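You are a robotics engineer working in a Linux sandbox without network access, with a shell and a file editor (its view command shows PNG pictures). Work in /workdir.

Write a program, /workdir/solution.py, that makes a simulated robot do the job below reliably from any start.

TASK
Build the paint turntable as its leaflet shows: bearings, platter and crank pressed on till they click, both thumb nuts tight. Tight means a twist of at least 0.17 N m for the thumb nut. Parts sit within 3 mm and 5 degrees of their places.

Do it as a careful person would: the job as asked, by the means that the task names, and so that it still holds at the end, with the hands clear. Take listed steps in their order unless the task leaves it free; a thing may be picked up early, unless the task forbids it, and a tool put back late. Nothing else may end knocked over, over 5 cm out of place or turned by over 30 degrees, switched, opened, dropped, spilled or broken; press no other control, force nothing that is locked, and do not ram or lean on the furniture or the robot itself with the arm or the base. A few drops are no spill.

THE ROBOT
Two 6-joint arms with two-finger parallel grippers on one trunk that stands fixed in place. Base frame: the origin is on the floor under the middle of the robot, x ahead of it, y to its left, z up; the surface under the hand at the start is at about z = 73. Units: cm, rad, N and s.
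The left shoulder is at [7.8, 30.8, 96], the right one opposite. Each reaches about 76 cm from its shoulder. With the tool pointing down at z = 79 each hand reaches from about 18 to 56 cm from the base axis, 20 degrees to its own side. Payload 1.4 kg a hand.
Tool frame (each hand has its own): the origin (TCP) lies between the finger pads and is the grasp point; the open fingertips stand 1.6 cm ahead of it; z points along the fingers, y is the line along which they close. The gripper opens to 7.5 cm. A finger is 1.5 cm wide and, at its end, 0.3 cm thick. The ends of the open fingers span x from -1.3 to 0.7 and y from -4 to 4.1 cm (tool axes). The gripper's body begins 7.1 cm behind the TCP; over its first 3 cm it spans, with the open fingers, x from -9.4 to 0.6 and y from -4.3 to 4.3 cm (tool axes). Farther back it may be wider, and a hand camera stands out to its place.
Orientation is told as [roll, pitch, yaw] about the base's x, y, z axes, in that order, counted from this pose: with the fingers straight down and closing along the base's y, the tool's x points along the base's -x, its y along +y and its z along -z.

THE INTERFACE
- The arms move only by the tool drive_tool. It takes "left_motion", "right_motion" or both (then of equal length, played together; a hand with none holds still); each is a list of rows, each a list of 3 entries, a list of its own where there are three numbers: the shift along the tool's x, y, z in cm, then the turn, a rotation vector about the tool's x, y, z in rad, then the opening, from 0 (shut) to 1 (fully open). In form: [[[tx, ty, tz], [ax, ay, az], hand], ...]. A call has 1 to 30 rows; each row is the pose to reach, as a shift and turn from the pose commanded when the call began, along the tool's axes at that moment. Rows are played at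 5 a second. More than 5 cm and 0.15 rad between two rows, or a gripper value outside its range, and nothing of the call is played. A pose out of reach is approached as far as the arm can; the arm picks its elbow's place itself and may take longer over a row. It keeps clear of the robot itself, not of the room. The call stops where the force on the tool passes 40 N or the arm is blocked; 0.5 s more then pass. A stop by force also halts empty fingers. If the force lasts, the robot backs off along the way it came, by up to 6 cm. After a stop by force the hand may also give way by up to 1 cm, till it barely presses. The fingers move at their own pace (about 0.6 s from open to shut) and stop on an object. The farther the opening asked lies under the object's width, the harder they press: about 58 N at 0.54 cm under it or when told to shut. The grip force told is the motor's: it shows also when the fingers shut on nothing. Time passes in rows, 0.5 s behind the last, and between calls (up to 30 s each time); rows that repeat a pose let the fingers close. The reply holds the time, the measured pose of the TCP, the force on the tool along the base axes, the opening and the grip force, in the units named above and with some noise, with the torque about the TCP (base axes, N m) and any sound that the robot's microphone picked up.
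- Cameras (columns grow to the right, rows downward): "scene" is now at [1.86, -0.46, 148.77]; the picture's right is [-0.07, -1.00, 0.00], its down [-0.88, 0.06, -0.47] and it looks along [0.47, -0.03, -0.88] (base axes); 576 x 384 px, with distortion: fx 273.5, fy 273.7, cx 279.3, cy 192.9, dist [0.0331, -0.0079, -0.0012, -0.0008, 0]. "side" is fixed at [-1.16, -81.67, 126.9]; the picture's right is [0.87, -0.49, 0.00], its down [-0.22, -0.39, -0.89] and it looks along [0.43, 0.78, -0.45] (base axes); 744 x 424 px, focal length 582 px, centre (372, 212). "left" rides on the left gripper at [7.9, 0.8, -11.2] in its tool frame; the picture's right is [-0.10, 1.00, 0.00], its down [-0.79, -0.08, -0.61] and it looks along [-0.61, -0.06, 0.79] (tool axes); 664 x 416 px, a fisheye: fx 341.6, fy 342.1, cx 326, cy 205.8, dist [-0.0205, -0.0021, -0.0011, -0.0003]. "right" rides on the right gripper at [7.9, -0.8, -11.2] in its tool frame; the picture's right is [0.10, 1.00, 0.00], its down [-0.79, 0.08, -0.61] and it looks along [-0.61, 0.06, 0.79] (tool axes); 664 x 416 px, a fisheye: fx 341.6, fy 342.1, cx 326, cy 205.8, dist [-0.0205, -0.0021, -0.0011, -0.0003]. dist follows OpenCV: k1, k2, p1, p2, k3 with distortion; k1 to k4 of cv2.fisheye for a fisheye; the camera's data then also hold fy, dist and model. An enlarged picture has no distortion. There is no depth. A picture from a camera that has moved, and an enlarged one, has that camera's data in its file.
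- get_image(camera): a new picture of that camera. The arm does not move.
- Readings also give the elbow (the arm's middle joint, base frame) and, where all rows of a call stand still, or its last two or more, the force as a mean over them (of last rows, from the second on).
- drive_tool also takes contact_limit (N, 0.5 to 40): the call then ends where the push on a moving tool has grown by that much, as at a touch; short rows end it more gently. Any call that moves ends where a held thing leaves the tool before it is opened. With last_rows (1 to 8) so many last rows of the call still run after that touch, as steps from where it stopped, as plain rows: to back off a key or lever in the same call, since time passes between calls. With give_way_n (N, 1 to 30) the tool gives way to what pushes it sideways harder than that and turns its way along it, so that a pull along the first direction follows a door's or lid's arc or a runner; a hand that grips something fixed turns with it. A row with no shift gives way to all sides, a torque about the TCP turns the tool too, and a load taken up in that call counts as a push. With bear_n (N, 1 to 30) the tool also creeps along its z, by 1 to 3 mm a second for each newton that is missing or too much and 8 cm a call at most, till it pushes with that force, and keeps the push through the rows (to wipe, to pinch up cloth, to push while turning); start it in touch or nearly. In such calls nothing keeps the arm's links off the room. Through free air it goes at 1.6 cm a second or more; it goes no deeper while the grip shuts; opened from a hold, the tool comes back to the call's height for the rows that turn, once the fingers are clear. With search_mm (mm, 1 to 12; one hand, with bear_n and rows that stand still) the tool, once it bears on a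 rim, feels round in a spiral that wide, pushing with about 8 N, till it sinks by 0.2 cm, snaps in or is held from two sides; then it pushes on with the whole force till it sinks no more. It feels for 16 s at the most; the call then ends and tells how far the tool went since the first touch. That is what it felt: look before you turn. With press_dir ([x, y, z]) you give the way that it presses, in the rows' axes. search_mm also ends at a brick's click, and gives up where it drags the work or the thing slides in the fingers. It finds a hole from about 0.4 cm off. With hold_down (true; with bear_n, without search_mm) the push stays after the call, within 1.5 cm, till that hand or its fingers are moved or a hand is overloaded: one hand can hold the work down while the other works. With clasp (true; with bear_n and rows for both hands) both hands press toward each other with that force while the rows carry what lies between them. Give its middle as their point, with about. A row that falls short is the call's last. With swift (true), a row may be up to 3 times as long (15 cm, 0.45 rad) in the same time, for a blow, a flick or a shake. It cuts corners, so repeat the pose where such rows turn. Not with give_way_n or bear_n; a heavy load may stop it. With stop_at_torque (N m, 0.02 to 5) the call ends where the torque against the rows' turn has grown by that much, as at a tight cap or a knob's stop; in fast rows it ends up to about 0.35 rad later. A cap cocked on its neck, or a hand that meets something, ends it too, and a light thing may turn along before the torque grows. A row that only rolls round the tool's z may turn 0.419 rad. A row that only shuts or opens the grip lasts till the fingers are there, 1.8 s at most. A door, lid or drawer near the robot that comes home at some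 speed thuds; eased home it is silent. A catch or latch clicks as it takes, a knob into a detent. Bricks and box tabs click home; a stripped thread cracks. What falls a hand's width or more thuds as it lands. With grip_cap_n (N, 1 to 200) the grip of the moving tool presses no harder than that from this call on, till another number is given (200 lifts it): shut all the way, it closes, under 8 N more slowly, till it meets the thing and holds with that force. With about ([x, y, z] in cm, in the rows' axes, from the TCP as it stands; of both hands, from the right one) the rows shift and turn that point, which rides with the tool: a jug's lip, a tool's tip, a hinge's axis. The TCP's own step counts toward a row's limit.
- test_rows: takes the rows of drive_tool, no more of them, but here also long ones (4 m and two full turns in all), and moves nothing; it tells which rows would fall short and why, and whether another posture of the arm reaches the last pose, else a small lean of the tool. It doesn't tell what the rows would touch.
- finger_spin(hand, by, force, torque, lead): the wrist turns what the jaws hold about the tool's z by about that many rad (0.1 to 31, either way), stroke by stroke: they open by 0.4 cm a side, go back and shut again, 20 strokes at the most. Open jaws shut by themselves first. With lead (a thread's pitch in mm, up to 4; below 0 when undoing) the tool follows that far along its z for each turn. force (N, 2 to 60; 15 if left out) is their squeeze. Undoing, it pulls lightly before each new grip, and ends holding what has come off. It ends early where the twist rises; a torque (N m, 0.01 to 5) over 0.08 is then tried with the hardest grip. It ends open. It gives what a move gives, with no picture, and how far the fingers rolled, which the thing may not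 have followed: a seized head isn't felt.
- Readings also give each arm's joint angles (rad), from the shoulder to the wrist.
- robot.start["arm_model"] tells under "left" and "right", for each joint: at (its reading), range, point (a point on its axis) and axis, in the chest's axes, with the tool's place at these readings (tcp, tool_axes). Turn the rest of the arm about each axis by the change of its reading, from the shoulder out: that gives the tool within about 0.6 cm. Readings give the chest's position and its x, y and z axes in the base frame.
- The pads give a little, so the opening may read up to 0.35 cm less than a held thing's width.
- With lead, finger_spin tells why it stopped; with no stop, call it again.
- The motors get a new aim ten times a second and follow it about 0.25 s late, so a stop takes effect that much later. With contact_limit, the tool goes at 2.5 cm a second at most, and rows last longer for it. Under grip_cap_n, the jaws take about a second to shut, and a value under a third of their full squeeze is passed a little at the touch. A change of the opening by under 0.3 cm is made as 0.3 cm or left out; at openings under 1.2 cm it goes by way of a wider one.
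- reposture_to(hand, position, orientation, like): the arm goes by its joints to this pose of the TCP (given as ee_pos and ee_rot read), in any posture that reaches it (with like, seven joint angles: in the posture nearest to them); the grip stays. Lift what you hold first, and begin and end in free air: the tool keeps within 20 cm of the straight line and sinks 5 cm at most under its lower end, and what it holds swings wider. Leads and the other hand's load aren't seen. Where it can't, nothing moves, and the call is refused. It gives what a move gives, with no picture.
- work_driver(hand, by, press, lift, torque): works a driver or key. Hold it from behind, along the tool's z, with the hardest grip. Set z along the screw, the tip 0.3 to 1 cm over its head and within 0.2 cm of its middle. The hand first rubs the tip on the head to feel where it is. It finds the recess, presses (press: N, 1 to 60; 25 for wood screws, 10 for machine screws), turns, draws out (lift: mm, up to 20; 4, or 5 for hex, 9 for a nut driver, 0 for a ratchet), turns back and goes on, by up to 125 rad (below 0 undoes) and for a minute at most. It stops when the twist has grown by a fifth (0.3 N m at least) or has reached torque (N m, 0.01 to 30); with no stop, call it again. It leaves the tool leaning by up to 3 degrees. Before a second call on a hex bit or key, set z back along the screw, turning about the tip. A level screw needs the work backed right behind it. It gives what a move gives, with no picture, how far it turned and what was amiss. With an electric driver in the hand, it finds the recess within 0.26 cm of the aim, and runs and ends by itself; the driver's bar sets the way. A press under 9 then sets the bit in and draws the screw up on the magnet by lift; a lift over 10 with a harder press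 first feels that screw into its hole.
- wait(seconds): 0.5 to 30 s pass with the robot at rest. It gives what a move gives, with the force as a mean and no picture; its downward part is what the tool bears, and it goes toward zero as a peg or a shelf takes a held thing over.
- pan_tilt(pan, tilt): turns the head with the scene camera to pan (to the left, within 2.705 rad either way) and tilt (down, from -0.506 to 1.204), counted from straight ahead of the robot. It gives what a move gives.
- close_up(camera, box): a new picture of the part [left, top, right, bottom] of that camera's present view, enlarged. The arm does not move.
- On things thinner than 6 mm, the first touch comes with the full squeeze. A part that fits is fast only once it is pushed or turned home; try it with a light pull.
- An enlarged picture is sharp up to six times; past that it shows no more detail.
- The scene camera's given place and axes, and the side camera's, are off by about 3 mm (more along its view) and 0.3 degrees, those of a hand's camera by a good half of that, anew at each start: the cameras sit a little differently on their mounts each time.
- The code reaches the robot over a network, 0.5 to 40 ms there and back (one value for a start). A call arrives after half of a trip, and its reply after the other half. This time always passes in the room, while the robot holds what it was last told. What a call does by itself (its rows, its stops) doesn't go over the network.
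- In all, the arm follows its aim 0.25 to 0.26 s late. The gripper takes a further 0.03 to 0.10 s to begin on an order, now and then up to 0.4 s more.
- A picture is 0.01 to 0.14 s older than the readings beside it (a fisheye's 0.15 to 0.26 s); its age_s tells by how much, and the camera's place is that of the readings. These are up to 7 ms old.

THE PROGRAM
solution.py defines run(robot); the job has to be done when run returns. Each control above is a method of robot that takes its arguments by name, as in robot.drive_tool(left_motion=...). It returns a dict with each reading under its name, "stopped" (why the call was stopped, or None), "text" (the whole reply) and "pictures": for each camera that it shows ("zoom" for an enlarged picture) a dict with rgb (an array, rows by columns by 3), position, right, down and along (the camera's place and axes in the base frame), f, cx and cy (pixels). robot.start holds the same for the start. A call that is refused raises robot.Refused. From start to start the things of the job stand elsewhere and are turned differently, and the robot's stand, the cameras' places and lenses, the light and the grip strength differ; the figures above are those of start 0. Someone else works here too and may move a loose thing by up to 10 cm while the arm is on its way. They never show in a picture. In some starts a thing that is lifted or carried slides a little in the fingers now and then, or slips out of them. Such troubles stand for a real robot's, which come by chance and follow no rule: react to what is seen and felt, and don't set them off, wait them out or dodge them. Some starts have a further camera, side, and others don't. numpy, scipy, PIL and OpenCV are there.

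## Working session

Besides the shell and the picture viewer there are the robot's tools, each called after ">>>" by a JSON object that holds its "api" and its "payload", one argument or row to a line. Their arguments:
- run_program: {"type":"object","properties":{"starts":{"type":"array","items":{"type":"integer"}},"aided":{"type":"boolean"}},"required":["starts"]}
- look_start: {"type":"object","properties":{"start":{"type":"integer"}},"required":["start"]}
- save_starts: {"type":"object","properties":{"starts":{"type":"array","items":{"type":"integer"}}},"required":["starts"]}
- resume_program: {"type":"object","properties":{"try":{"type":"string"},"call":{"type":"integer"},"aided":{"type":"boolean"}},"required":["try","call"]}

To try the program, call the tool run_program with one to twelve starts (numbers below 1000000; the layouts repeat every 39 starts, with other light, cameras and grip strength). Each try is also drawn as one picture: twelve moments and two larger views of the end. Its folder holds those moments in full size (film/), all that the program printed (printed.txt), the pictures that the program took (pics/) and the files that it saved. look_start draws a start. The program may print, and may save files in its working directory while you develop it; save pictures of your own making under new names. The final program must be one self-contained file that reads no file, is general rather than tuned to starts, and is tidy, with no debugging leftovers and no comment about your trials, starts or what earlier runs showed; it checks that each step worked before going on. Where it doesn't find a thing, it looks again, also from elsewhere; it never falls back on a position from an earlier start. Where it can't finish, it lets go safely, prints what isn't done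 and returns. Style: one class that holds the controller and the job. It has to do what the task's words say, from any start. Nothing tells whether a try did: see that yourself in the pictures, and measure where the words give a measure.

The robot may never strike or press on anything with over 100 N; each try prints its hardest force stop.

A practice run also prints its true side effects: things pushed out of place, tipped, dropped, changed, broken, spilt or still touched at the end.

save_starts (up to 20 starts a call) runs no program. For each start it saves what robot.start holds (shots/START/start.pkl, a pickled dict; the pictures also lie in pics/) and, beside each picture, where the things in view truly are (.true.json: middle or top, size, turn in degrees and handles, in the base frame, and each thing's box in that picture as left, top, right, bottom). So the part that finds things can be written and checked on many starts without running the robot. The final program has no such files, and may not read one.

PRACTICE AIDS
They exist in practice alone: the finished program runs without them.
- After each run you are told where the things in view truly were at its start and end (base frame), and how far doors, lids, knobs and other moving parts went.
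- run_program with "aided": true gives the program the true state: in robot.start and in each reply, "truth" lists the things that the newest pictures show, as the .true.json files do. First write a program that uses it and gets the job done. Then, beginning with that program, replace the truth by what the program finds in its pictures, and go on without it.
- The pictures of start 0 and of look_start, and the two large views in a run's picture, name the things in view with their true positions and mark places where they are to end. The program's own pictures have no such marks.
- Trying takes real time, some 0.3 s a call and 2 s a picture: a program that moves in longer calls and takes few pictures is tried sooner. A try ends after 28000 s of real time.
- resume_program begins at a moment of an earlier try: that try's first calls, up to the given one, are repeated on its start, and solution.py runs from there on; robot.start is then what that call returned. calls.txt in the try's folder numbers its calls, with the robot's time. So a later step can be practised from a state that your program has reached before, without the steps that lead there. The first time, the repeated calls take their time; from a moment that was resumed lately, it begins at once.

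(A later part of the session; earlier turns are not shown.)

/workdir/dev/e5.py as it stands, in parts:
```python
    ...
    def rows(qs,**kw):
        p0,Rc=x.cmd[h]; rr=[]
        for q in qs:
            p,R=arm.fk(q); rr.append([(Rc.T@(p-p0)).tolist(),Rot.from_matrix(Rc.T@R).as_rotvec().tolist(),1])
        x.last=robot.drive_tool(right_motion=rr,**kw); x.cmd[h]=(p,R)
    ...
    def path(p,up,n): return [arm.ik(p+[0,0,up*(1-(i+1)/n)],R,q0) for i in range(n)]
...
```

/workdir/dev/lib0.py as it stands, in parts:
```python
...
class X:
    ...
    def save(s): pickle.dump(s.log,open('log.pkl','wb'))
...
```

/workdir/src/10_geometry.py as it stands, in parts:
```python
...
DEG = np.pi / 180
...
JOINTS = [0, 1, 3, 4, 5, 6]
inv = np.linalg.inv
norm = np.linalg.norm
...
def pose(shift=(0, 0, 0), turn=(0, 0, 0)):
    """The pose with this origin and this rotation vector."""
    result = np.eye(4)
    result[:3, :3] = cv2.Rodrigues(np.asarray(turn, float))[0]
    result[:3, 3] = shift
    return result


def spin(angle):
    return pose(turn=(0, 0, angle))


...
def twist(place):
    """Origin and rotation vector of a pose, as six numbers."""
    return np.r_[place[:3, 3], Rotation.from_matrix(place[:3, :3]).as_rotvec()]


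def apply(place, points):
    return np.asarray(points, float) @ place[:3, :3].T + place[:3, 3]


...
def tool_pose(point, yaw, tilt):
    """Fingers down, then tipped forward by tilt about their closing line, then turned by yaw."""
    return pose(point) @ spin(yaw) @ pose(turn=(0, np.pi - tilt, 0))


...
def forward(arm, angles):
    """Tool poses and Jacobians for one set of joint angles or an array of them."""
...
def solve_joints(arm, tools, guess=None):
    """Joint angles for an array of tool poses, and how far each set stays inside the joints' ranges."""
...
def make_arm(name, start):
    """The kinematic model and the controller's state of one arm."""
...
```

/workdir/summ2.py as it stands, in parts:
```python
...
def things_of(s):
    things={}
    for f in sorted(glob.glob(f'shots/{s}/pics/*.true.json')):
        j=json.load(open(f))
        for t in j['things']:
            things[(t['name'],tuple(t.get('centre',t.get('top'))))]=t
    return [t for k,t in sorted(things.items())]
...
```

```bash
cd /workdir
cat > dev/e7.py <<'E'
import pickle
def run(robot):
    st=robot.start; a=make_arm('right',st); rec=[]
    def play(qs,**kw):
        T0=inv(forward(a,a.aim)[0]); rows=[]
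        for q in qs:
            t=twist(T0@forward(a,q)[0]); rows.append([t[:3].tolist(),t[3:].tolist(),0.4])
        r=robot.drive_tool(right_motion=rows,**kw); a.aim=np.array(qs[-1]); a.read=np.array(r['right_joint angles'])[JOINTS]
        p=pose(r['right_ee_pos'],(Rotation.from_euler('xyz',r['right_ee_rot'])*Rotation.from_rotvec([0,np.pi,0])).as_rotvec())
        a.read=solve_joints(a,p,a.read)[0][0]
        a.pos=np.array(r['right_ee_pos'])
        if r['stopped'] or 'out of reach' in r['text']: print(r['text'][-300:])
        return r
    def goto(q):
        n=int(np.abs(q-a.aim).max()/.04)+2
        play([a.aim+(q-a.aim)*(i+1)/n for i in range(n)])
    def note(tag,*x): rec.append((tag,a.aim.copy(),a.read.copy(),a.pos.copy())+x)
    e=np.eye(6)*DEG
    for T in (tool_pose((34,-18,84),.3,.1),tool_pose((58,-15,84),.3,.6)):
      q0=solve_joints(a,T)[0][0]
      goto(q0)
      for j,amps in enumerate([(.7,1.1,1.6),(1.8,2.4,3),(1.2,1.7,2.3),(1.3,1.8,2.5),(1.3,1.8,2.5),(1.3,1.8,2.5)]):
        goto(q0); play([a.read.copy()])
        for amp in amps:
            for s in (1,1,-1,-1,1,-1):
                note('pre'); c=a.read.copy(); play([c+e[j]*amp*s,c]); note('pulse',j,amp*s)
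    pickle.dump(rec,open('rec.pkl','wb'))
E
cat src/10_geometry.py dev/e7.py > solution.py
cat > dev/c9.py <<'E'
import pickle,numpy as np,sys
np.set_printoptions(precision=2,suppress=True,linewidth=200)
res={};oth={}
for f in sys.argv[1:]:
    rec=pickle.load(open(f,'rb'))
    for i,r in enumerate(rec):
        if r[0]=='pulse':
            d=np.degrees(r[2]-rec[i-1][2]); res.setdefault((r[4],abs(r[5])),[]).append(d[r[4]]); oth.setdefault((r[4],abs(r[5])),[]).append(np.delete(d,r[4]))
for k,v in res.items(): print(k,' | '.join(' '.join('%3d'%(100*x) for x in w) for w in np.array(v).reshape(-1,6)),np.array(oth[k]).std(0))
E
```

```text
(no output)
```

>>> {"api": "run_program", "payload": {
  "starts": [12,31,24]
}}

```text
start 12: the program ran to its end; ended at 228 s after 242 calls; force stops 0; side effects: none; picture: runs/014_start12/film.png
truly, at the start (base frame, cm): turntable base middle [36.6, -10.3, 75.8], turned -84.0 degrees; blue gear middle [52.0, -9.0, 76.0], turned -90.0 degrees; yellow gear middle [47.4, -27.5, 74.7], turned -9.0 degrees; green gear middle [37.5, -27.9, 75.3], turned 158.0 degrees; spacer sleeve middle [51.9, 18.3, 74.0], turned 34.0 degrees; spacer sleeve middle [59.4, 4.9, 74.0], turned -28.0 degrees; clear cover middle [26.9, -8.5, 74.6], turned -89.0 degrees; ball bearing middle [33.9, 11.6, 73.4], turned 151.0 degrees; ball bearing middle [21.7, 7.3, 73.4], turned -113.0 degrees; ball bearing middle [21.2, -2.5, 73.4], turned -124.0 degrees; thumb nut middle [28.0, 10.8, 73.7], turned 15.0 degrees; thumb nut middle [43.5, -17.4, 73.7], turned 87.0 degrees; white platter middle [46.8, 10.8, 74.0], turned 134.0 degrees; red crank middle [46.1, 2.3, 73.9], turned -174.0 degrees; blue pipe middle [31.5, -38.5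, 78.1], turned 90.0 degrees; white pipe middle [36.5, -38.5, 78.1], turned 90.0 degrees
truly, at the end (base frame, cm): turntable base middle [36.6, -10.3, 75.8], turned -84.0 degrees; blue gear middle [52.0, -9.0, 76.0], turned -90.0 degrees; yellow gear middle [47.4, -27.5, 74.7], turned -9.0 degrees; green gear middle [37.5, -27.9, 75.3], turned 158.0 degrees; spacer sleeve middle [51.9, 18.3, 74.0], turned 34.0 degrees; spacer sleeve middle [59.4, 4.9, 74.0], turned -28.0 degrees; clear cover middle [26.9, -8.5, 74.6], turned -89.0 degrees; ball bearing middle [33.9, 11.6, 73.4], turned 151.0 degrees; ball bearing middle [21.7, 7.3, 73.4], turned -113.0 degrees; ball bearing middle [21.2, -2.5, 73.4], turned -124.0 degrees; thumb nut middle [28.0, 10.8, 73.7], turned 15.0 degrees; thumb nut middle [43.5, -17.4, 73.7], turned 87.0 degrees; white platter middle [46.8, 10.8, 74.0], turned 134.0 degrees; red crank middle [46.1, 2.3, 73.9], turned -174.0 degrees; leaflet middle [73.1, -8.0, 86.3], turned -90.0 degrees; orange pipe middle [46.5, -38.5, 78.1], turned 90.0 degrees

start 31: the program ran to its end; ended at 226 s after 242 calls; force stops 0; side effects: none; picture: runs/014_start31/film.png
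truly, at the start (base frame, cm): turntable base middle [48.5, -4.3, 75.8], turned -90.0 degrees; blue gear middle [63.7, -28.6, 75.3], turned -76.0 degrees; yellow gear middle [58.0, -20.7, 74.7], turned 98.0 degrees; green gear middle [43.3, -21.8, 75.3], turned 71.0 degrees; spacer sleeve middle [49.4, 15.2, 74.0], turned -123.0 degrees; spacer sleeve middle [31.0, 10.1, 74.0], turned 71.0 degrees; clear cover middle [37.0, -4.3, 74.6], turned -90.0 degrees; ball bearing middle [35.8, 11.9, 73.4], turned -44.0 degrees; ball bearing middle [54.6, 0.9, 73.4], turned -165.0 degrees; ball bearing middle [41.6, 15.9, 73.4], turned 136.0 degrees; thumb nut middle [52.2, 10.6, 73.7], turned -104.0 degrees; thumb nut middle [56.5, -6.6, 73.7], turned -94.0 degrees; white platter middle [60.2, 16.8, 74.0], turned 172.0 degrees; red crank middle [42.8, -2.4, 73.9], turned 106.0 degrees; blue pipe middle [41.5, -33.5, 78.1], turned 90.0 degrees; white pipe middle [46.5, -33.5, 78.1], turned 90.0 degrees
truly, at the end (base frame, cm): turntable base middle [48.5, -4.3, 75.8], turned -90.0 degrees; blue gear middle [63.7, -28.6, 75.3], turned -76.0 degrees; yellow gear middle [58.0, -20.7, 74.7], turned 98.0 degrees; green gear middle [47.2, -26.0, 75.0], turned 55.0 degrees; spacer sleeve middle [49.4, 15.2, 74.0], turned -123.0 degrees; spacer sleeve middle [31.0, 10.1, 74.0], turned 71.0 degrees; clear cover middle [37.0, -4.3, 74.6], turned -90.0 degrees; ball bearing middle [35.8, 11.9, 73.4], turned -44.0 degrees; ball bearing middle [54.6, 0.9, 73.4], turned -165.0 degrees; ball bearing middle [41.6, 15.9, 73.4], turned 136.0 degrees; thumb nut middle [52.2, 10.6, 73.7], turned -104.0 degrees; thumb nut middle [56.5, -6.6, 73.7], turned -94.0 degrees; white platter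 middle [60.2, 16.8, 74.0], turned 172.0 degrees; red crank middle [42.8, -2.4, 73.9], turned 106.0 degrees; orange pipe middle [56.5, -33.5, 78.1], turned 90.0 degrees; red pipe middle [51.5, -33.5, 78.1], turned 90.0 degrees

start 24: the program ran to its end; ended at 231 s after 242 calls; force stops 0; side effects: none; picture: runs/014_start24/film.png
truly, at the start (base frame, cm): turntable base middle [48.5, -14.3, 75.8], turned -90.0 degrees; blue gear middle [62.0, -14.0, 76.0], turned -90.0 degrees; yellow gear middle [57.8, -23.2, 74.7], turned -66.0 degrees; green gear middle [65.4, -30.1, 75.3], turned 6.0 degrees; spacer sleeve middle [33.7, 6.5, 74.0], turned -148.0 degrees; spacer sleeve middle [67.6, -10.5, 74.0], turned 42.0 degrees; clear cover middle [37.0, -14.3, 74.6], turned -90.0 degrees; ball bearing middle [56.1, -8.0, 73.4], turned 14.0 degrees; ball bearing middle [68.0, -5.8, 73.4], turned -58.0 degrees; ball bearing middle [55.1, -16.5, 73.4], turned -69.0 degrees; thumb nut middle [32.9, -33.1, 73.7], turned -86.0 degrees; thumb nut middle [42.1, -20.5, 73.7], turned 32.0 degrees; white platter middle [51.0, 5.0, 74.0], turned 70.0 degrees; red crank middle [47.3, -32.2, 73.9], turned -109.0 degrees; blue pipe middle [41.5, -43.5, 78.1], turned 90.0 degrees; white pipe middle [46.5, -43.5, 78.1], turned 90.0 degrees
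truly, at the end (base frame, cm): turntable base middle [48.5, -14.3, 75.8], turned -90.0 degrees; blue gear middle [62.0, -14.0, 76.0], turned -90.0 degrees; yellow gear middle [57.8, -23.2, 74.7], turned -66.0 degrees; green gear middle [65.4, -30.1, 75.3], turned 6.0 degrees; spacer sleeve middle [33.7, 6.5, 74.0], turned -148.0 degrees; spacer sleeve middle [67.6, -10.5, 74.0], turned 42.0 degrees; clear cover middle [37.0, -14.3, 74.6], turned -90.0 degrees; ball bearing middle [56.1, -8.0, 73.4], turned 14.0 degrees; ball bearing middle [68.0, -5.8, 73.4], turned -58.0 degrees; ball bearing middle [55.1, -16.5, 73.4], turned -69.0 degrees; thumb nut middle [32.9, -33.1, 73.7], turned -86.0 degrees; thumb nut middle [42.1, -20.5, 73.7], turned 32.0 degrees; white platter middle [51.0, 5.0, 74.0], turned 70.0 degrees; red crank middle [47.3, -32.2, 73.9], turned -109.0 degrees; leaflet middle [84.7, -9.4, 86.3], turned -88.0 degrees; orange pipe middle [56.5, -43.5, 78.1], turned 90.0 degrees
```

```bash
cd /workdir; python dev/c9.py runs/014_start*/rec.pkl
```

```text
(0, 0.7)   1   0  -5 -11  12   0 |  10   1   0   1   3   1 |   7   6  -8   0   7  -9 |  10   8   1  -3   0  -7 |  -5  -1  -2   0   1   3 |   1   6   1   0  -1  -1 [0.03 0.03 0.03 0.05 0.05]
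(0, 1.1)   5  15  -2   0   2  -3 |  12   5   0   0   5  -4 |   4   7 -14 -18  -1 -11 |  -6   2 -13  -8   6  -8 |   7   6 -15  -9  21  -5 |  -1  12 -17  -1   9 -10 [0.04 0.07 0.07 0.04 0.04]
(0, 1.6)  26   7 -27 -14  13 -27 |  19  20 -15 -13  24 -27 |  31  22 -29 -25  26 -54 |  31  23 -36 -20  21 -44 |  52  36 -52 -32  42 -29 |  39  17 -49 -47  29 -71 [0.05 0.09 0.07 0.05 0.06]
(1, 1.8)   7   4  -2   0   0   0 |  -1   0   1   2   1  -3 |  43  29  -1   0  23  -1 |   0   0  -6  -3   8  -8 |  10  -2   1  -7  21 -10 |   1   0  -1   0   0   0 [0.05 0.07 0.07 0.03 0.04]
(1, 2.4)  37  13 -15 -11  30 -18 |   6   2  -1  -2  11   0 |  65  16 -39   1  64 -24 |  12   0  -1   0   0   1 |  35  27  -9 -19  54 -18 |   0   7  -8  -1  11  -1 [0.04 0.07 0.07 0.04 0.05]
(1, 3)  91  54 -65 -42  77 -75 |  32  21 -28   0  60   3 | 106  57 -51 -15 113 -73 |  55  52   0  -1  53   0 | 112  83 -65 -33 103 -91 |  45  26 -23  -4   4 -20 [0.05 0.08 0.07 0.04 0.04]
(2, 1.2)   2   1 -15   1   4  -2 |  -9  -1  -3 -12   0  -5 |  21   2  -1   0  -1  -2 |   6   5  -4   1   6   3 |   2   1  -2  -1  18   0 |  22  60  -1   3   7  -1 [0.04 0.04 0.05 0.02 0.04]
(2, 1.7)  19  22   0  -7  37  -2 |  12   0 -15 -10  10  -3 |   1  -6 -15  -4   9  -7 |  18   2  -7 -15   6  -1 |  77  56   1   0  15  -6 |  34  80  -5   1  73   1 [0.05 0.04 0.06 0.04 0.05]
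(2, 2.3) 107  81 -66 -33  68 -76 |  41   4 -90 -10  74 -68 |  44  64 -38 -81  85 -59 | 101  35 -72 -17  72 -48 |  92  63 -47   7 120 -42 |  99  89  -7  -2  45 -57 [0.06 0.05 0.08 0.05 0.04]
(3, 1.3)   0   4 -17   1  -1  -1 |  -1   2   0   2  -2   1 | -11   0   1   0  -1   1 |  -5  -2   0   0   0  -3 |   2  13 -12 -30  22 -46 |  -1  -2 -12   1  -2   0 [0.04 0.04 0.05 0.02 0.03]
(3, 1.8)  56  37 -37 -24  63 -34 |  35  13 -16   2  28 -10 |   9  36 -46 -11  48 -33 |   0  36   5 -19  18   2 |  30  34 -50 -20  44 -51 |  29  13  -5  -1   4 -22 [0.03 0.06 0.09 0.05 0.05]
(3, 2.5)  79  50 -63 -44  74 -63 |  50  37 -37 -14  46 -37 |  90  50 -34 -37  64 -52 |  42  20 -53 -13  27 -31 |  60  40 -81 -50  59 -85 |  32  48 -58 -30  43 -57 [0.06 0.06 0.1  0.07 0.06]
(4, 1.3)  11   0   0   0   0   0 |  16  18  -5   4  11 -15 |   0   0 -10   0  10 -10 |  17  -3 -11 -12  -1 -10 |  11   5  -5 -11  11   0 |   0  -2  -3  -6  -1 -13 [0.04 0.04 0.07 0.07 0.05]
(4, 1.8)  17  30 -40 -17  17 -39 |  28  38 -23 -10  40  -4 |  22  28 -40 -11  28 -39 |  36  23 -29 -20  24 -25 |  28   6 -17 -16  28 -27 |  23  17 -18 -21  23 -20 [0.04 0.04 0.07 0.07 0.04]
(4, 2.5)  40  39 -69 -38  62 -73 |  55  55 -38 -41  64 -51 |  63  45 -57 -52  63 -69 |  55  39 -56 -49  58 -58 |  55  29 -46 -39  51 -63 |  46  57 -66 -35  49 -36 [0.05 0.05 0.08 0.08 0.05]
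(5, 1.3)   6  13 -13  -9  13  -8 |  17  24 -21   0  19 -11 |  25  25 -29 -19  14 -26 |  16  11 -36 -21  24 -35 |  10  10 -20 -16   8 -11 |  -1  -1  -8   5   4  -1 [0.05 0.03 0.04 0.04 0.06]
(5, 1.8)  36  42 -38 -18  51 -43 |  33  26 -26 -21  31 -19 |  43  43 -57 -43  51 -68 |  34  25 -50 -34  33 -43 |  27  17 -45 -14  23 -31 |  20  20 -22 -10  21 -22 [0.03 0.03 0.06 0.06 0.05]
(5, 2.5)  67  67 -77 -40  98 -61 |  53  51 -63 -36  76 -58 |  55  53 -81 -63  69 -91 |  61  46 -76 -63  62 -77 |  65  42 -67 -41  56 -72 |  60  54 -62 -35  51 -55 [0.04 0.02 0.03 0.02 0.06]
```

```bash
cd /workdir
R=runs/005_start12; python - <<'E'
from PIL import Image
R='/workdir/runs/005_start12/'
ims=[Image.open(R+'blue_gear_0z.png').crop((160,130,640,560)).resize((720,645),Image.LANCZOS),Image.open(R+'green_gear_0z.png').crop((190,220,510,506)).resize((720,645),Image.LANCZOS),Image.open(R+'side_yellow_gear.png').crop((200,90,520,376)).resize((720,645),Image.LANCZOS),Image.open(R+'side_green_gear.png').crop((200,60,520,346)).resize((720,645),Image.LANCZOS)]
o=Image.new('RGB',(1440,1290))
for i,m in enumerate(ims): o.paste(m.point(lambda v:255*(v/255)**.7),(i%2*720,i//2*645))
o.save('/workdir/pics/m.png')
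E
```

```text
(no output)
```

View /workdir/pics/m.png

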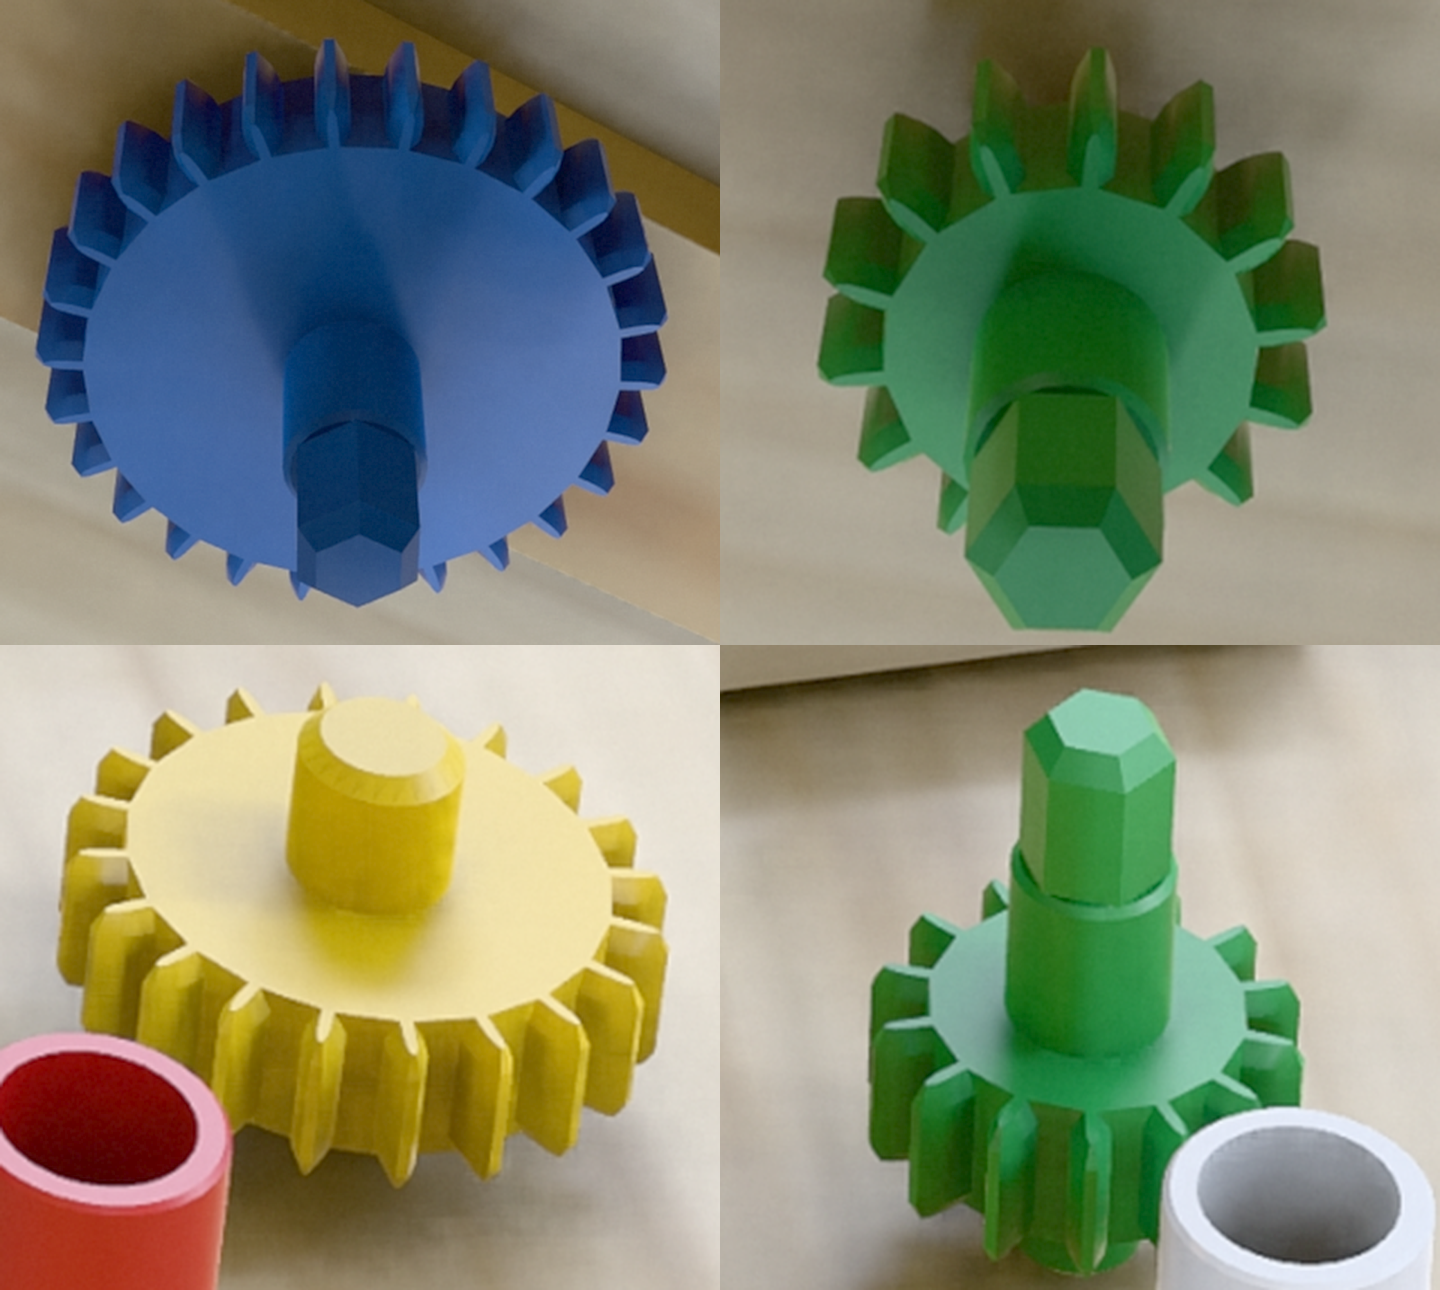

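```bash
cd /workdir; cat > src/30_vision.py <<'E'
# ---------------------------------------------------------------- fitting a shape to a picture

def make_view(picture, camera):
    """An enlarged (undistorted) picture with the pose of its camera."""
    return SimpleNamespace(image=cv2.GaussianBlur(picture['rgb'].astype(np.float32), (0, 0), 0.7), camera=camera,
                           f=float(picture['f']), centre=np.array([picture['cx'], picture['cy']], float))


def camera_of(picture):
    axes = np.array([picture['right'], picture['down'], picture['along']]).T
    return pose(picture['position'], Rotation.from_matrix(axes).as_rotvec())


def shrunk(view, factor):
    if factor > 0.8:
        return view
    image = cv2.resize(view.image, None, fx=factor, fy=factor, interpolation=cv2.INTER_AREA)
    return SimpleNamespace(image=image, camera=view.camera, f=view.f * factor, centre=(view.centre + 0.5) * factor - 0.5)


def pixels(view, points):
    """Where points given in the camera's frame appear."""
    return view.centre + view.f * points[..., :2] / np.maximum(points[..., 2:], 0.5)


def ray_to_level(view, pixel, level):
    """The point at this height that appears at this pixel."""
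    ray = view.camera[:3, :3] @ np.r_[(pixel - view.centre) / view.f, 1]
    return view.camera[:3, 3] + ray * (level - view.camera[2, 3]) / ray[2]


def tone_of(colours, tone):
    """A weighted sum of the colours' logarithms; its steps do not depend on colour cast or exposure."""
    return np.log(colours + 12) @ np.asarray(tone, np.float32)


def sample(image, places):
    places = places.astype(np.float32)
    return cv2.remap(image, places[..., 0], places[..., 1], cv2.INTER_LINEAR, borderMode=cv2.BORDER_REPLICATE)


def paint(view, place, pieces, mask=None):
    """Draws pieces into a mask. Returns it with the corners of each piece's outline, in the camera's frame."""
    if mask is None:
        mask = np.zeros(view.image.shape[:2], np.uint8)
    to_camera, loops = inv(view.camera) @ place, []
    for piece in pieces:
        corners = apply(to_camera, piece)
        flat = pixels(view, corners).astype(np.float32)
        order = cv2.convexHull(flat, returnPoints=False)[:, 0]
        cv2.fillConvexPoly(mask, np.round(flat[order] * 16).astype(np.int32), 1, cv2.LINE_8, 4)
        loops.append(corners[order])
    return mask, loops


def outline(view, place, patches, hidden=None):
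    """Points on the visible borders of a thing's patches: camera-frame points, outward normals and tones."""
    height, width = view.image.shape[:2]
    found = []
    for patch in patches:
        mask, loops = paint(view, place, patch.pieces)
        begin, end = np.vstack(loops), np.vstack([np.roll(loop, -1, 0) for loop in loops])
        length = np.r_[0, np.cumsum(norm(end - begin, axis=1))]
        step = max(2.5 * np.median(begin[:, 2]) / view.f, length[-1] / (150 + 40 * len(loops)))
        along = np.arange(step / 2, length[-1], step)
        side = np.searchsorted(length, along) - 1
        share = (along - length[side]) / (length[side + 1] - length[side])
        points = begin[side] + share[:, None] * (end - begin)[side]
        flat = pixels(view, points)
        tangent = pixels(view, points + 1e-3 * (end - begin)[side]) - flat
        normal = tangent[:, ::-1] * [1, -1] / (norm(tangent, axis=1, keepdims=True) + 1e-12)
        keep = (flat > 3).all(1) & (flat < [width - 4, height - 4]).all(1) & (points[:, 2] > 2)
        points, flat, normal = points[keep], flat[keep], normal[keep]
        cover = paint(view, place, patch.behind, None if hidden is None else hidden.copy())[0]
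        outer, inner = (np.round(flat + shift * normal).astype(int)[:, ::-1].T for shift in (2, -2))
        keep = (mask[tuple(outer)] | cover[tuple(outer)] | cover[tuple(inner)]) == 0
        found.append(np.c_[points, normal, np.tile(patch.tone, (len(points), 1))][keep])
    found = np.vstack(found)
    return found[:, :3], found[:, 3:5], found[:, 5:]


def find_edges(view, flat, normal, tones, reach):
    """For each border point, the offset along its normal of the best edge and that edge's strength (0 to 1)."""
    offsets = np.arange(-reach - 2, reach + 2.01, 0.5)
    colours = sample(view.image, flat[:, None] + offsets[:, None] * normal[:, None])
    tone = np.einsum('ijk,ik->ij', np.log(colours + 12), tones)
    slope = norm(colours[:, 2:-4] - colours[:, 4:-2], axis=2) + norm(colours[:, 1:-5] - colours[:, 5:-1], axis=2)
    drop = np.maximum(tone[:, :-6] - tone[:, 6:], 0)
    drop = np.where(tones.any(1)[:, None], drop, slope / 250)
    strength = drop / (drop + 0.12) * slope / (slope + 12)
    offsets = offsets[3:-3]
    peak = (slope[:, 1:-1] >= slope[:, :-2]) & (slope[:, 1:-1] > slope[:, 2:])
    best = np.argmax(peak * (strength * np.exp(-0.5 * (offsets / reach) ** 2))[:, 1:-1], 1) + 1
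    rows = np.arange(len(flat))
    before, top, after = (slope[rows, best + k] for k in (-1, 0, 1))
    fine = np.clip(0.5 * (before - after) / np.minimum(before - 2 * top + after, -1e-6), -1, 1)
    return offsets[best] + 0.5 * fine, strength[rows, best] * peak[rows, best - 1]


def refine(view, place, patches, prior, spread, hidden=None, reaches=(5, 3, 2, 2)):
    """Moves a pose until the outline lies on the picture's edges, weighed against a prior pose.

    spread holds the prior's standard deviations along and about its own axes.
    Returns the pose, the share of the outline that edges bear out, and the number of border points seen.
    """
    score, count = 0.0, 0
    for reach in reaches:
        points, normal, tones = outline(view, place, patches, hidden)
        if len(points) < 12:
            return place, 0.0, 0
        offset, strength = find_edges(view, pixels(view, points), normal, tones, reach)
        goal = (pixels(view, points) * normal).sum(1) + offset
        local = apply(inv(place) @ view.camera, points)
        for _ in range(4):
            to_camera = inv(view.camera) @ place
            points = apply(to_camera, local)
            miss = goal - (pixels(view, points) * normal).sum(1)
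            pull = np.c_[normal, -(normal * points[:, :2]).sum(1) / points[:, 2]] * (view.f / points[:, 2:])
            pull = pull @ to_camera[:3, :3]
            jacobian = np.c_[pull, np.cross(local, pull)]
            weight = strength / (1 + (miss / (0.3 * reach)) ** 2) / (0.4 * reach ** 2)
            stiffness = 1 / np.asarray(spread) ** 2
            step = np.linalg.solve(jacobian.T @ (jacobian * weight[:, None]) + np.diag(stiffness),
                                   jacobian.T @ (weight * miss) - stiffness * twist(inv(prior) @ place))
            place = place @ pose(step[:3], step[3:])
        score, count = float(np.mean(strength * np.exp(-0.5 * (miss / 0.9) ** 2))), len(points)
    return place, score, count


def slide(view, place, patches, reach, hidden=None):
    """The shift across the line of sight, up to reach, that puts the outline best on the picture's edges."""
    points, normal, tones = outline(view, place, patches, hidden)
    if len(points) < 12:
        return place, 0.0
    depth = np.median(points[:, 2])
    span = int(reach * view.f / depth) + 1
    flat = np.round(pixels(view, points)).astype(int)
    low, high = flat.min(0), flat.max(0) + 1
    pad = span + 3
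    window = cv2.copyMakeBorder(view.image, pad, pad, pad, pad, cv2.BORDER_REPLICATE)
    window = cv2.GaussianBlur(window[low[1]:high[1] + 2 * pad, low[0]:high[0] + 2 * pad], (0, 0), 0.9)
    total = np.zeros((2 * span + 1, 2 * span + 1), np.float32)
    for tone in np.unique(tones[tones.any(1)], axis=0):
        level = tone_of(window, tone)
        field = np.dstack([cv2.Sobel(level, -1, 1, 0), cv2.Sobel(level, -1, 0, 1)])[3:-3, 3:-3]
        field /= norm(field, axis=2, keepdims=True) + 0.25
        template = np.zeros((high[1] - low[1], high[0] - low[0], 2), np.float32)
        chosen = (tones == tone).all(1)
        np.add.at(template, tuple((flat[chosen] - low)[:, ::-1].T), -normal[chosen])
        total += cv2.matchTemplate(field, template, cv2.TM_CCORR) / len(points)
    shifts = np.arange(-span, span + 1)
    total *= 1 - 0.15 * (shifts ** 2 + shifts[:, None] ** 2) / span ** 2
    _, score, _, best = cv2.minMaxLoc(total)
    shift = view.camera[:3, :3] @ np.r_[(np.array(best) - span) * depth / view.f, 0]
    return pose(shift) @ place, score


def fit(view, guesses, patches, reach, spread, blockers=()):
    """The best fit of a thing among guesses that may be off by reach. blockers are (pose, pieces) in the way."""
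    depth = apply(inv(view.camera), guesses[0][:3, 3])[2]
    levels = [shrunk(view, depth / view.f / size) for size in (0.07, 0.03)] + [view]
    masks = []
    for level in levels:
        mask = np.zeros(level.image.shape[:2], np.uint8)
        for place, pieces in blockers:
            paint(level, place, pieces, mask)
        margin = 2 * int(0.08 * level.f / depth + 1) + 1
        masks.append(cv2.dilate(mask, np.ones((margin, margin), np.uint8)))
    slid = sorted(((*slide(levels[0], guess, patches, reach, masks[0]), guess) for guess in guesses),
                  key=lambda entry: -entry[1])
    rough = [(*refine(levels[0], place, patches, guess, spread, masks[0], (4, 2.5, 2)), guess)
             for place, _, guess in slid[:4]]
    place, score, count, guess = max(rough, key=lambda entry: entry[1])
    for k in (1, 2):
        if levels[k] is not levels[k - 1] and levels[k].f > levels[k - 1].f:
            place, score, count = refine(levels[k], place, patches, guess, spread, masks[k], (3, 2, 2))
    return SimpleNamespace(place=place, score=score, count=count)

E
cat > dev/dims.py <<'E'
# parametric shapes for measuring
def ring(r,z,x=0,y=0,n=40):
    a=np.arange(n)*2*np.pi/n; k=1+(np.pi/n)**2/3 if n>8 else 1
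    return np.c_[x+k*r*np.cos(a),y+k*r*np.sin(a),np.full(n,float(z))]
def turned(*profile,**kw): return np.vstack([ring(r,z,**kw) for r,z in profile])
def block(xs,ys,zs): return np.array([[x,y,z] for x in xs for y in ys for z in zs],float)
def patch(pieces,tone,behind=()): return SimpleNamespace(pieces=pieces,tone=np.array(tone,float),behind=list(behind))
BLUE=np.array([-1,0,1.]);GREEN=np.array([-.5,1,-.5]);YELLOW=np.array([.5,.5,-1]);RED=np.array([1,-1.,0]);DARK=-np.ones(3)/4;PALE=np.array([-.9,.1,1.1]);ANY=np.zeros(3)
def gear(n,tone,H,ra=.2,rr=.25,z0=.7,z1=1.7,zs=3.3,rs=.6,hx=.58,hc=.15,hh=.2,hy=0,w=.12,c=.12,cr=.08,stub=.49):
    r=n*.1
    tooth=np.array([[x,s*y,z] for s in(1,-1) for x,y,z in[(r-rr-.02,w*.9,z0+c),(r-rr-.02,w*.9,z1-c),(r-.02,w,z0+c),(r-.02,w,z1-c),(r+ra,.03,z0+c),(r+ra,.03,z1-c),(r+ra-cr,.015,z0),(r+ra-cr,.015,z1),(r-rr-.02,.025,z0),(r-rr-.02,.025,z1)]])
    P=[turned((r-rr,z0),(r-rr,z1)),turned((stub-.1,0),(stub,.1),(stub,z0))]+[apply(spin(2*np.pi*k/n),tooth) for k in range(n)]
    if H>4: P+=[turned((rs,z1),(rs,zs)),apply(spin(hy),turned((hx,zs),(hx,H-hh),(hx-hc,H),n=6))]
    else: P+=[turned((rs,z1),(rs,H-hh),(rs-hc,H))]
    return [patch(P,tone)]
def show(view,place,patches,im=None,sc=1,hidden=None,col=(255,0,255)):
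    if im is None: im=cv2.resize((255*(view.image/255)**.75).astype(np.uint8),None,fx=sc,fy=sc,interpolation=cv2.INTER_CUBIC)
    for u in pixels(view,outline(view,place,patches,hidden)[0]):
        cv2.circle(im,tuple(np.round(((u+.5)*sc-.5)*16).astype(int)),10,col,-1,cv2.LINE_AA,4)
    return im
def crop(view,place,patches,size=480,hidden=None):
    u=pixels(view,outline(view,place,patches)[0])
    if len(u)==0: return np.zeros((size,size,3),np.uint8)
    c=(u.min(0)+u.max(0))/2; s=(u.max(0)-u.min(0)).max()*1.25+10; sc=size/s
    M=np.array([[sc,0,size/2-c[0]*sc],[0,sc,size/2-c[1]*sc]])
    im=cv2.warpAffine((255*(view.image/255)**.75).astype(np.uint8),M,(size,size),flags=cv2.INTER_CUBIC)
    for p in pixels(view,outline(view,place,patches,hidden)[0]):
        cv2.circle(im,tuple(np.round((M@np.r_[p,1])*16).astype(int)),10,(255,0,255),-1,cv2.LINE_AA,4)
    return im
def sheet(ims,n,out='pics/m.png'):
    ims=list(ims)
    while len(ims)%n: ims.append(ims[0]*0)
    cv2.imwrite(out,np.vstack([np.hstack(ims[i:i+n]) for i in range(0,len(ims),n)])[...,::-1])
E
cat > dev/t2.py <<'E'
for f in('src/10_geometry.py','src/30_vision.py','dev/dims.py'): exec(open(f).read())
import pickle,time,sys
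sys.path.insert(0,'.')
from summ2 import things_of
np.set_printoptions(precision=3,suppress=True,linewidth=160)
L={e['name']:e for e in pickle.load(open('runs/005_start12/log.pkl','rb')) if 'name' in e}
TT={t['name']:t for t in things_of(12)}
ims=[]
for name,n,tone,H,pics in(('blue gear',26,BLUE,4.7,['blue_gear_0z','blue_gear_1z','side_blue_gear']),('green gear',14,GREEN,4.7,['green_gear_0z','green_gear_1z','side_green_gear']),('yellow gear',20,YELLOW,3.3,['side_yellow_gear'])):
    G=gear(n,tone,H); t=TT[name]; print(t)
    for p in pics:
        v=make_view(L[p]['pic'],camera_of(L[p]['pic']))
        g=[pose(t['centre'])@spin(2*np.pi/n*k/5)@pose((0,0,-H/2)) for k in range(5)]
        t0=time.time(); r=fit(v,g,G,2.5,[2,2,2,.3,.3,.3]); print(p,twist(r.place),r.score,r.count,time.time()-t0)
        ims.append(crop(v,r.place,G))
sheet(ims,3)
E
python dev/t2.py
```

```text
{'name': 'blue gear', 'centre': [52.0, -9.0, 76.0], 'size': [5.6, 5.5, 4.7], 'yaw': -90.0, 'tilt': 0, 'foot_top_z': [73.6, 78.3], 'box': [481, 263, 520, 296]}
blue_gear_0z [52.616 -7.716 74.049  0.064 -0.099  0.112] 0.437371051581031 428 0.11323380470275879
blue_gear_1z [52.747 -7.471 74.878  0.07  -0.099  0.122] 0.3877175985743307 361 0.1007537841796875
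side_blue_gear [51.977 -8.328 73.745  0.053 -0.03   0.123] 0.4475389761946219 338 0.10391664505004883
{'name': 'green gear', 'centre': [37.5, -27.9, 75.3], 'size': [3.2, 3.1, 4.7], 'yaw': 158.0, 'tilt': 0, 'foot_top_z': [73.0, 77.7], 'box': [413, 354, 440, 391]}
green_gear_0z [ 38.29  -27.665  72.88    0.     -0.017   0.049] 0.3455471078542976 284 0.07878422737121582
green_gear_1z [ 38.725 -27.474  74.17    0.016  -0.159   0.059] 0.334234582175376 257 0.08002805709838867
side_green_gear [ 37.456 -27.239  72.987   0.01   -0.001   0.065] 0.31576696157759165 256 0.07719850540161133
{'name': 'yellow gear', 'centre': [47.4, -27.5, 74.7], 'size': [4.4, 4.4, 3.3], 'yaw': -9.0, 'tilt': 0, 'foot_top_z': [73.0, 76.3], 'box': [490, 355, 529, 387]}
side_yellow_gear [ 47.428 -26.883  73.027   0.076  -0.028   0.161] 0.37946343592646714 285 0.08087944984436035
```

View /workdir/pics/m.png

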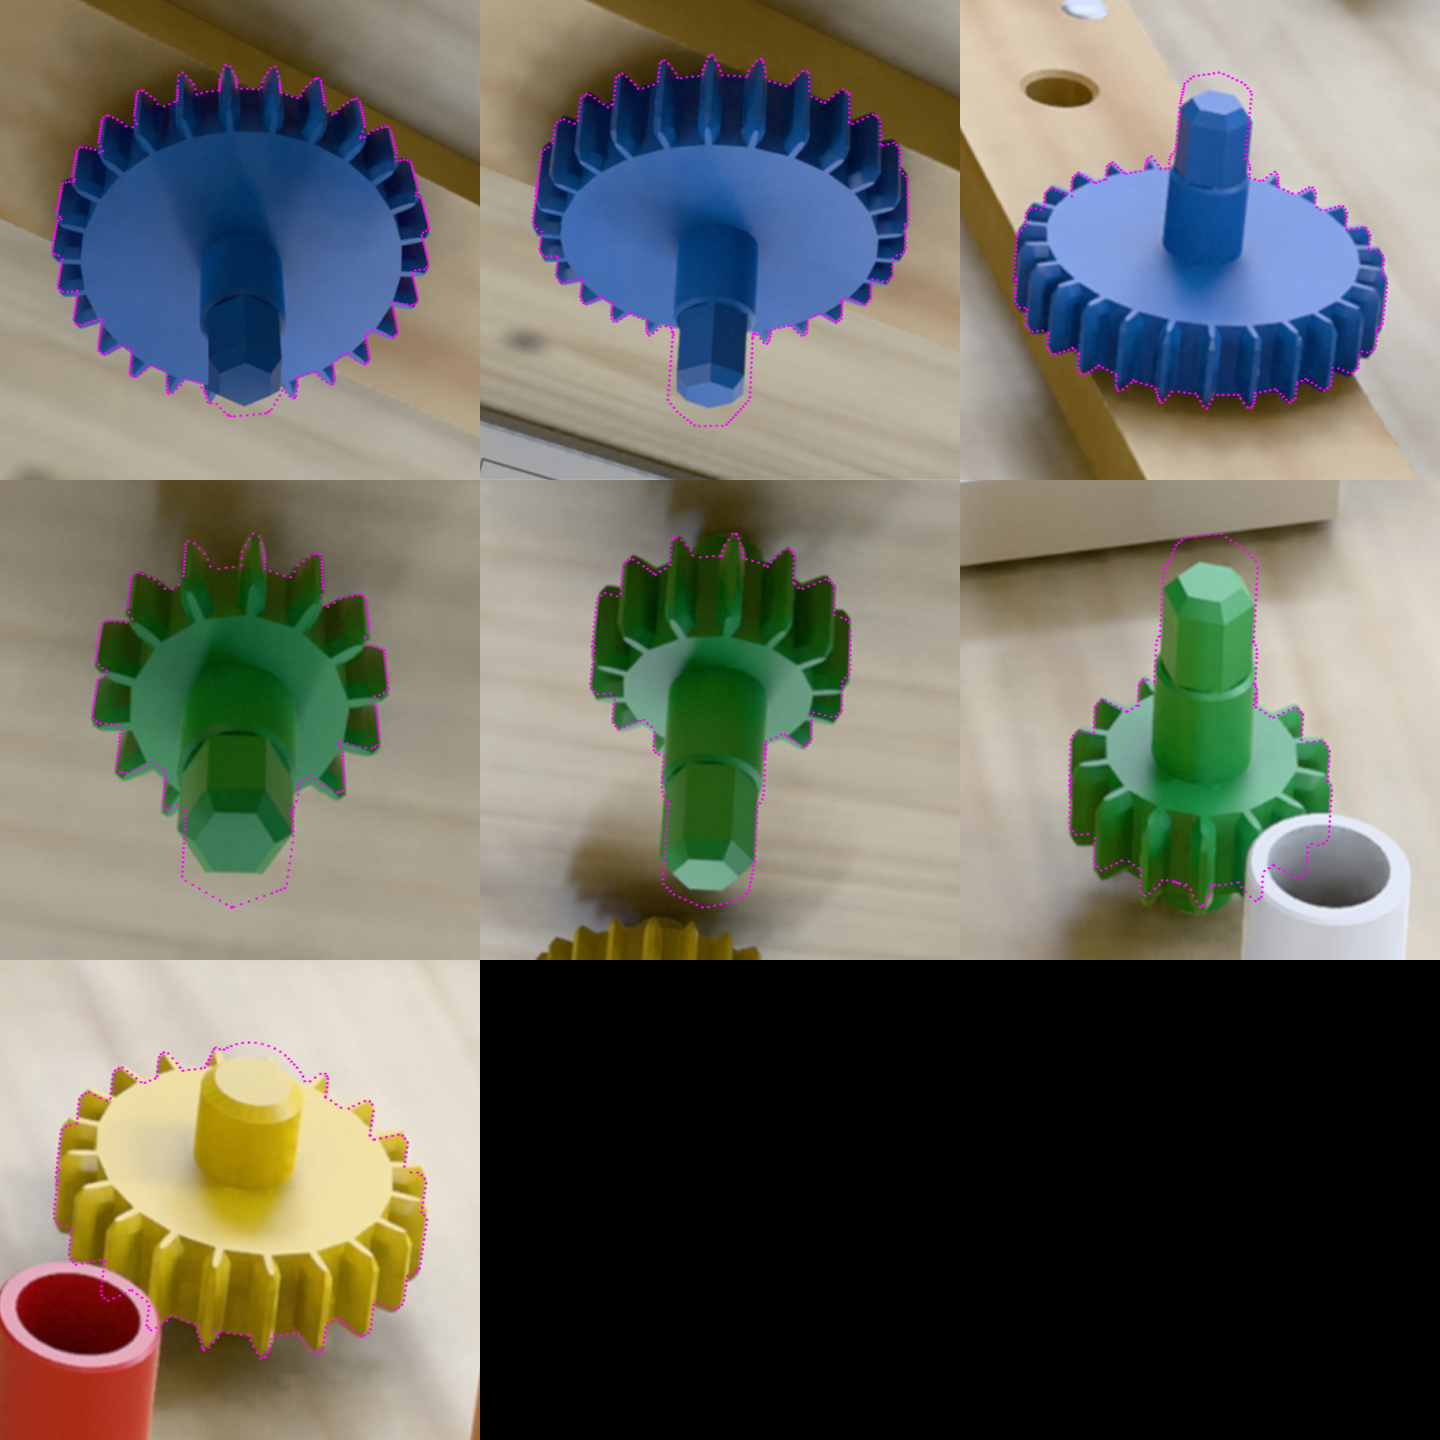

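```bash
cd /workdir; cat >> dev/dims.py <<'E'
def tune(make,par,steps,items,rounds=3,spread=(1,1,1,.1,.1,.3),verbose=True):
    # items: [view, place, extra(dict)] ; joint linear least squares on shape parameters by coordinate descent on score
    def total(par,upd=False):
        s=0
        for it in items:
            pl,sc,n=refine(it[0],it[1],make(par,it[2]),it[1],spread,reaches=(4,2))
            s+=sc
            if upd: it[1]=pl
        return s/len(items)
    best=total(par,True)
    for r in range(rounds):
        for k,d in steps.items():
            d=d/2**r
            for sg in(1,-1):
                moved=False
                while True:
                    p=dict(par); 
                    for kk in k.split('+'): p[kk]+=sg*d
                    s=total(p)
                    if s>best+1e-4: par=p; best=max(s,total(par,True)); moved=True
                    else: break
                if moved: break
        best=total(par,True)
        if verbose: print(round(best,3),{k:round(v,3) for k,v in par.items()},flush=True)
    return par
E
cat > dev/t2.py <<'E'
for f in('src/10_geometry.py','src/30_vision.py','dev/dims.py'): exec(open(f).read())
import pickle,time,sys
sys.path.insert(0,'.')
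from summ2 import things_of
np.set_printoptions(precision=3,suppress=True,linewidth=160)
L={e['name']:e for e in pickle.load(open('runs/005_start12/log.pkl','rb')) if 'name' in e}
TT={t['name']:t for t in things_of(12)}
ims=[];items=[]
par=dict(ra=.2,rr=.25,z0=.9,z1=1.95,zs=3.4,rs=.6,hx=.58,hc=.15,hh=.2,w=.12,c=.12,cr=.08,stub=.49)
for name,n,tone,H,pics in(('blue gear',26,BLUE,4.65,['blue_gear_0z','blue_gear_1z','side_blue_gear']),('green gear',14,GREEN,4.65,['green_gear_0z','green_gear_1z','side_green_gear']),('yellow gear',20,YELLOW,3.3,['side_yellow_gear'])):
    G=gear(n,tone,H,**par); t=TT[name]
    for p in pics:
        v=make_view(L[p]['pic'],camera_of(L[p]['pic']))
        g=[pose(t['centre'])@spin(2*np.pi/n*k/5)@pose((0,0,-H/2)) for k in range(5)]
        r=fit(v,g,G,2.5,[2,2,2,.3,.3,.3])
        best=max(((refine(v,r.place@spin(2*np.pi/n*k),G,r.place,[1,1,1,.1,.1,10],reaches=(5,3,2))) for k in range(n//2 if H>4 else 1)),key=lambda e:e[1])
        print(p,twist(best[0]),best[1],t['yaw'])
        items.append([v,best[0],(n,tone,H)])
par['H']=4.65;par['Hy']=3.3
def make(p,e):
    p=dict(p);H=p.pop('H');Hy=p.pop('Hy'); return gear(e[0],e[1],H if e[2]>4 else Hy,**p)
par=tune(make,par,{'z0+z1':.06,'z0':.06,'z1':.06,'rr':.04,'w':.02,'c':.06,'cr':.04,'rs':.02,'hx':.02,'hc':.04,'hh':.06,'zs':.1,'Hy':.06,'stub':.04},items,3)
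sheet([crop(v,pl,make(par,e)) for v,pl,e in items],3)
for v,pl,e in items: print(twist(pl))
E
time python dev/t2.py
```

```text
blue_gear_0z [52.622 -7.709 73.819  0.035 -0.1    0.595] 0.4939798244425281 -90.0
blue_gear_1z [52.774 -7.468 74.637 -0.093 -0.111  2.53 ] 0.45895027930325905 -90.0
side_blue_gear [51.998 -8.241 73.464  0.013 -0.058  2.057] 0.5351358491127159 -90.0
green_gear_0z [ 38.376 -27.639  72.645  -0.087  -0.044   2.743] 0.40329986601187245 158.0
green_gear_1z [ 38.741 -27.457  73.921  -0.037  -0.132   0.959] 0.4159018224982327 158.0
side_green_gear [ 37.479 -27.128  72.68    0.058  -0.028   0.51 ] 0.3929872672746243 158.0
side_yellow_gear [ 47.436 -26.875  72.786   0.058  -0.025   0.16 ] 0.4209820003818391 -9.0
0.534 {'ra': 0.2, 'rr': 0.25, 'z0': 0.84, 'z1': 2.07, 'zs': 3.4, 'rs': 0.58, 'hx': 0.56, 'hc': 0.27, 'hh': 0.32, 'w': 0.12, 'c': 0.18, 'cr': 0.12, 'stub': 0.49, 'H': 4.65, 'Hy': 3.3}
0.563 {'ra': 0.2, 'rr': 0.27, 'z0': 0.81, 'z1': 2.07, 'zs': 3.35, 'rs': 0.59, 'hx': 0.58, 'hc': 0.29, 'hh': 0.32, 'w': 0.14, 'c': 0.18, 'cr': 0.12, 'stub': 0.49, 'H': 4.65, 'Hy': 3.39}
0.571 {'ra': 0.2, 'rr': 0.26, 'z0': 0.825, 'z1': 2.07, 'zs': 3.325, 'rs': 0.59, 'hx': 0.58, 'hc': 0.31, 'hh': 0.32, 'w': 0.14, 'c': 0.18, 'cr': 0.12, 'stub': 0.49, 'H': 4.65, 'Hy': 3.39}
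[52.56  -7.745 73.808  0.024 -0.052  0.595]
[52.7   -7.495 74.615 -0.04  -0.075  2.536]
[51.952 -8.368 73.48   0.002 -0.003  2.057]
[ 38.35  -27.642  72.686  -0.062  -0.036   2.744]
[ 38.607 -27.471  73.916  -0.01   -0.063   0.958]
[ 37.443 -27.313  72.739  -0.002   0.001   0.514]
[ 47.413 -26.935  72.759   0.007   0.      0.16 ]
real	0m9.242s
user	0m8.971s
sys	0m0.193s
```

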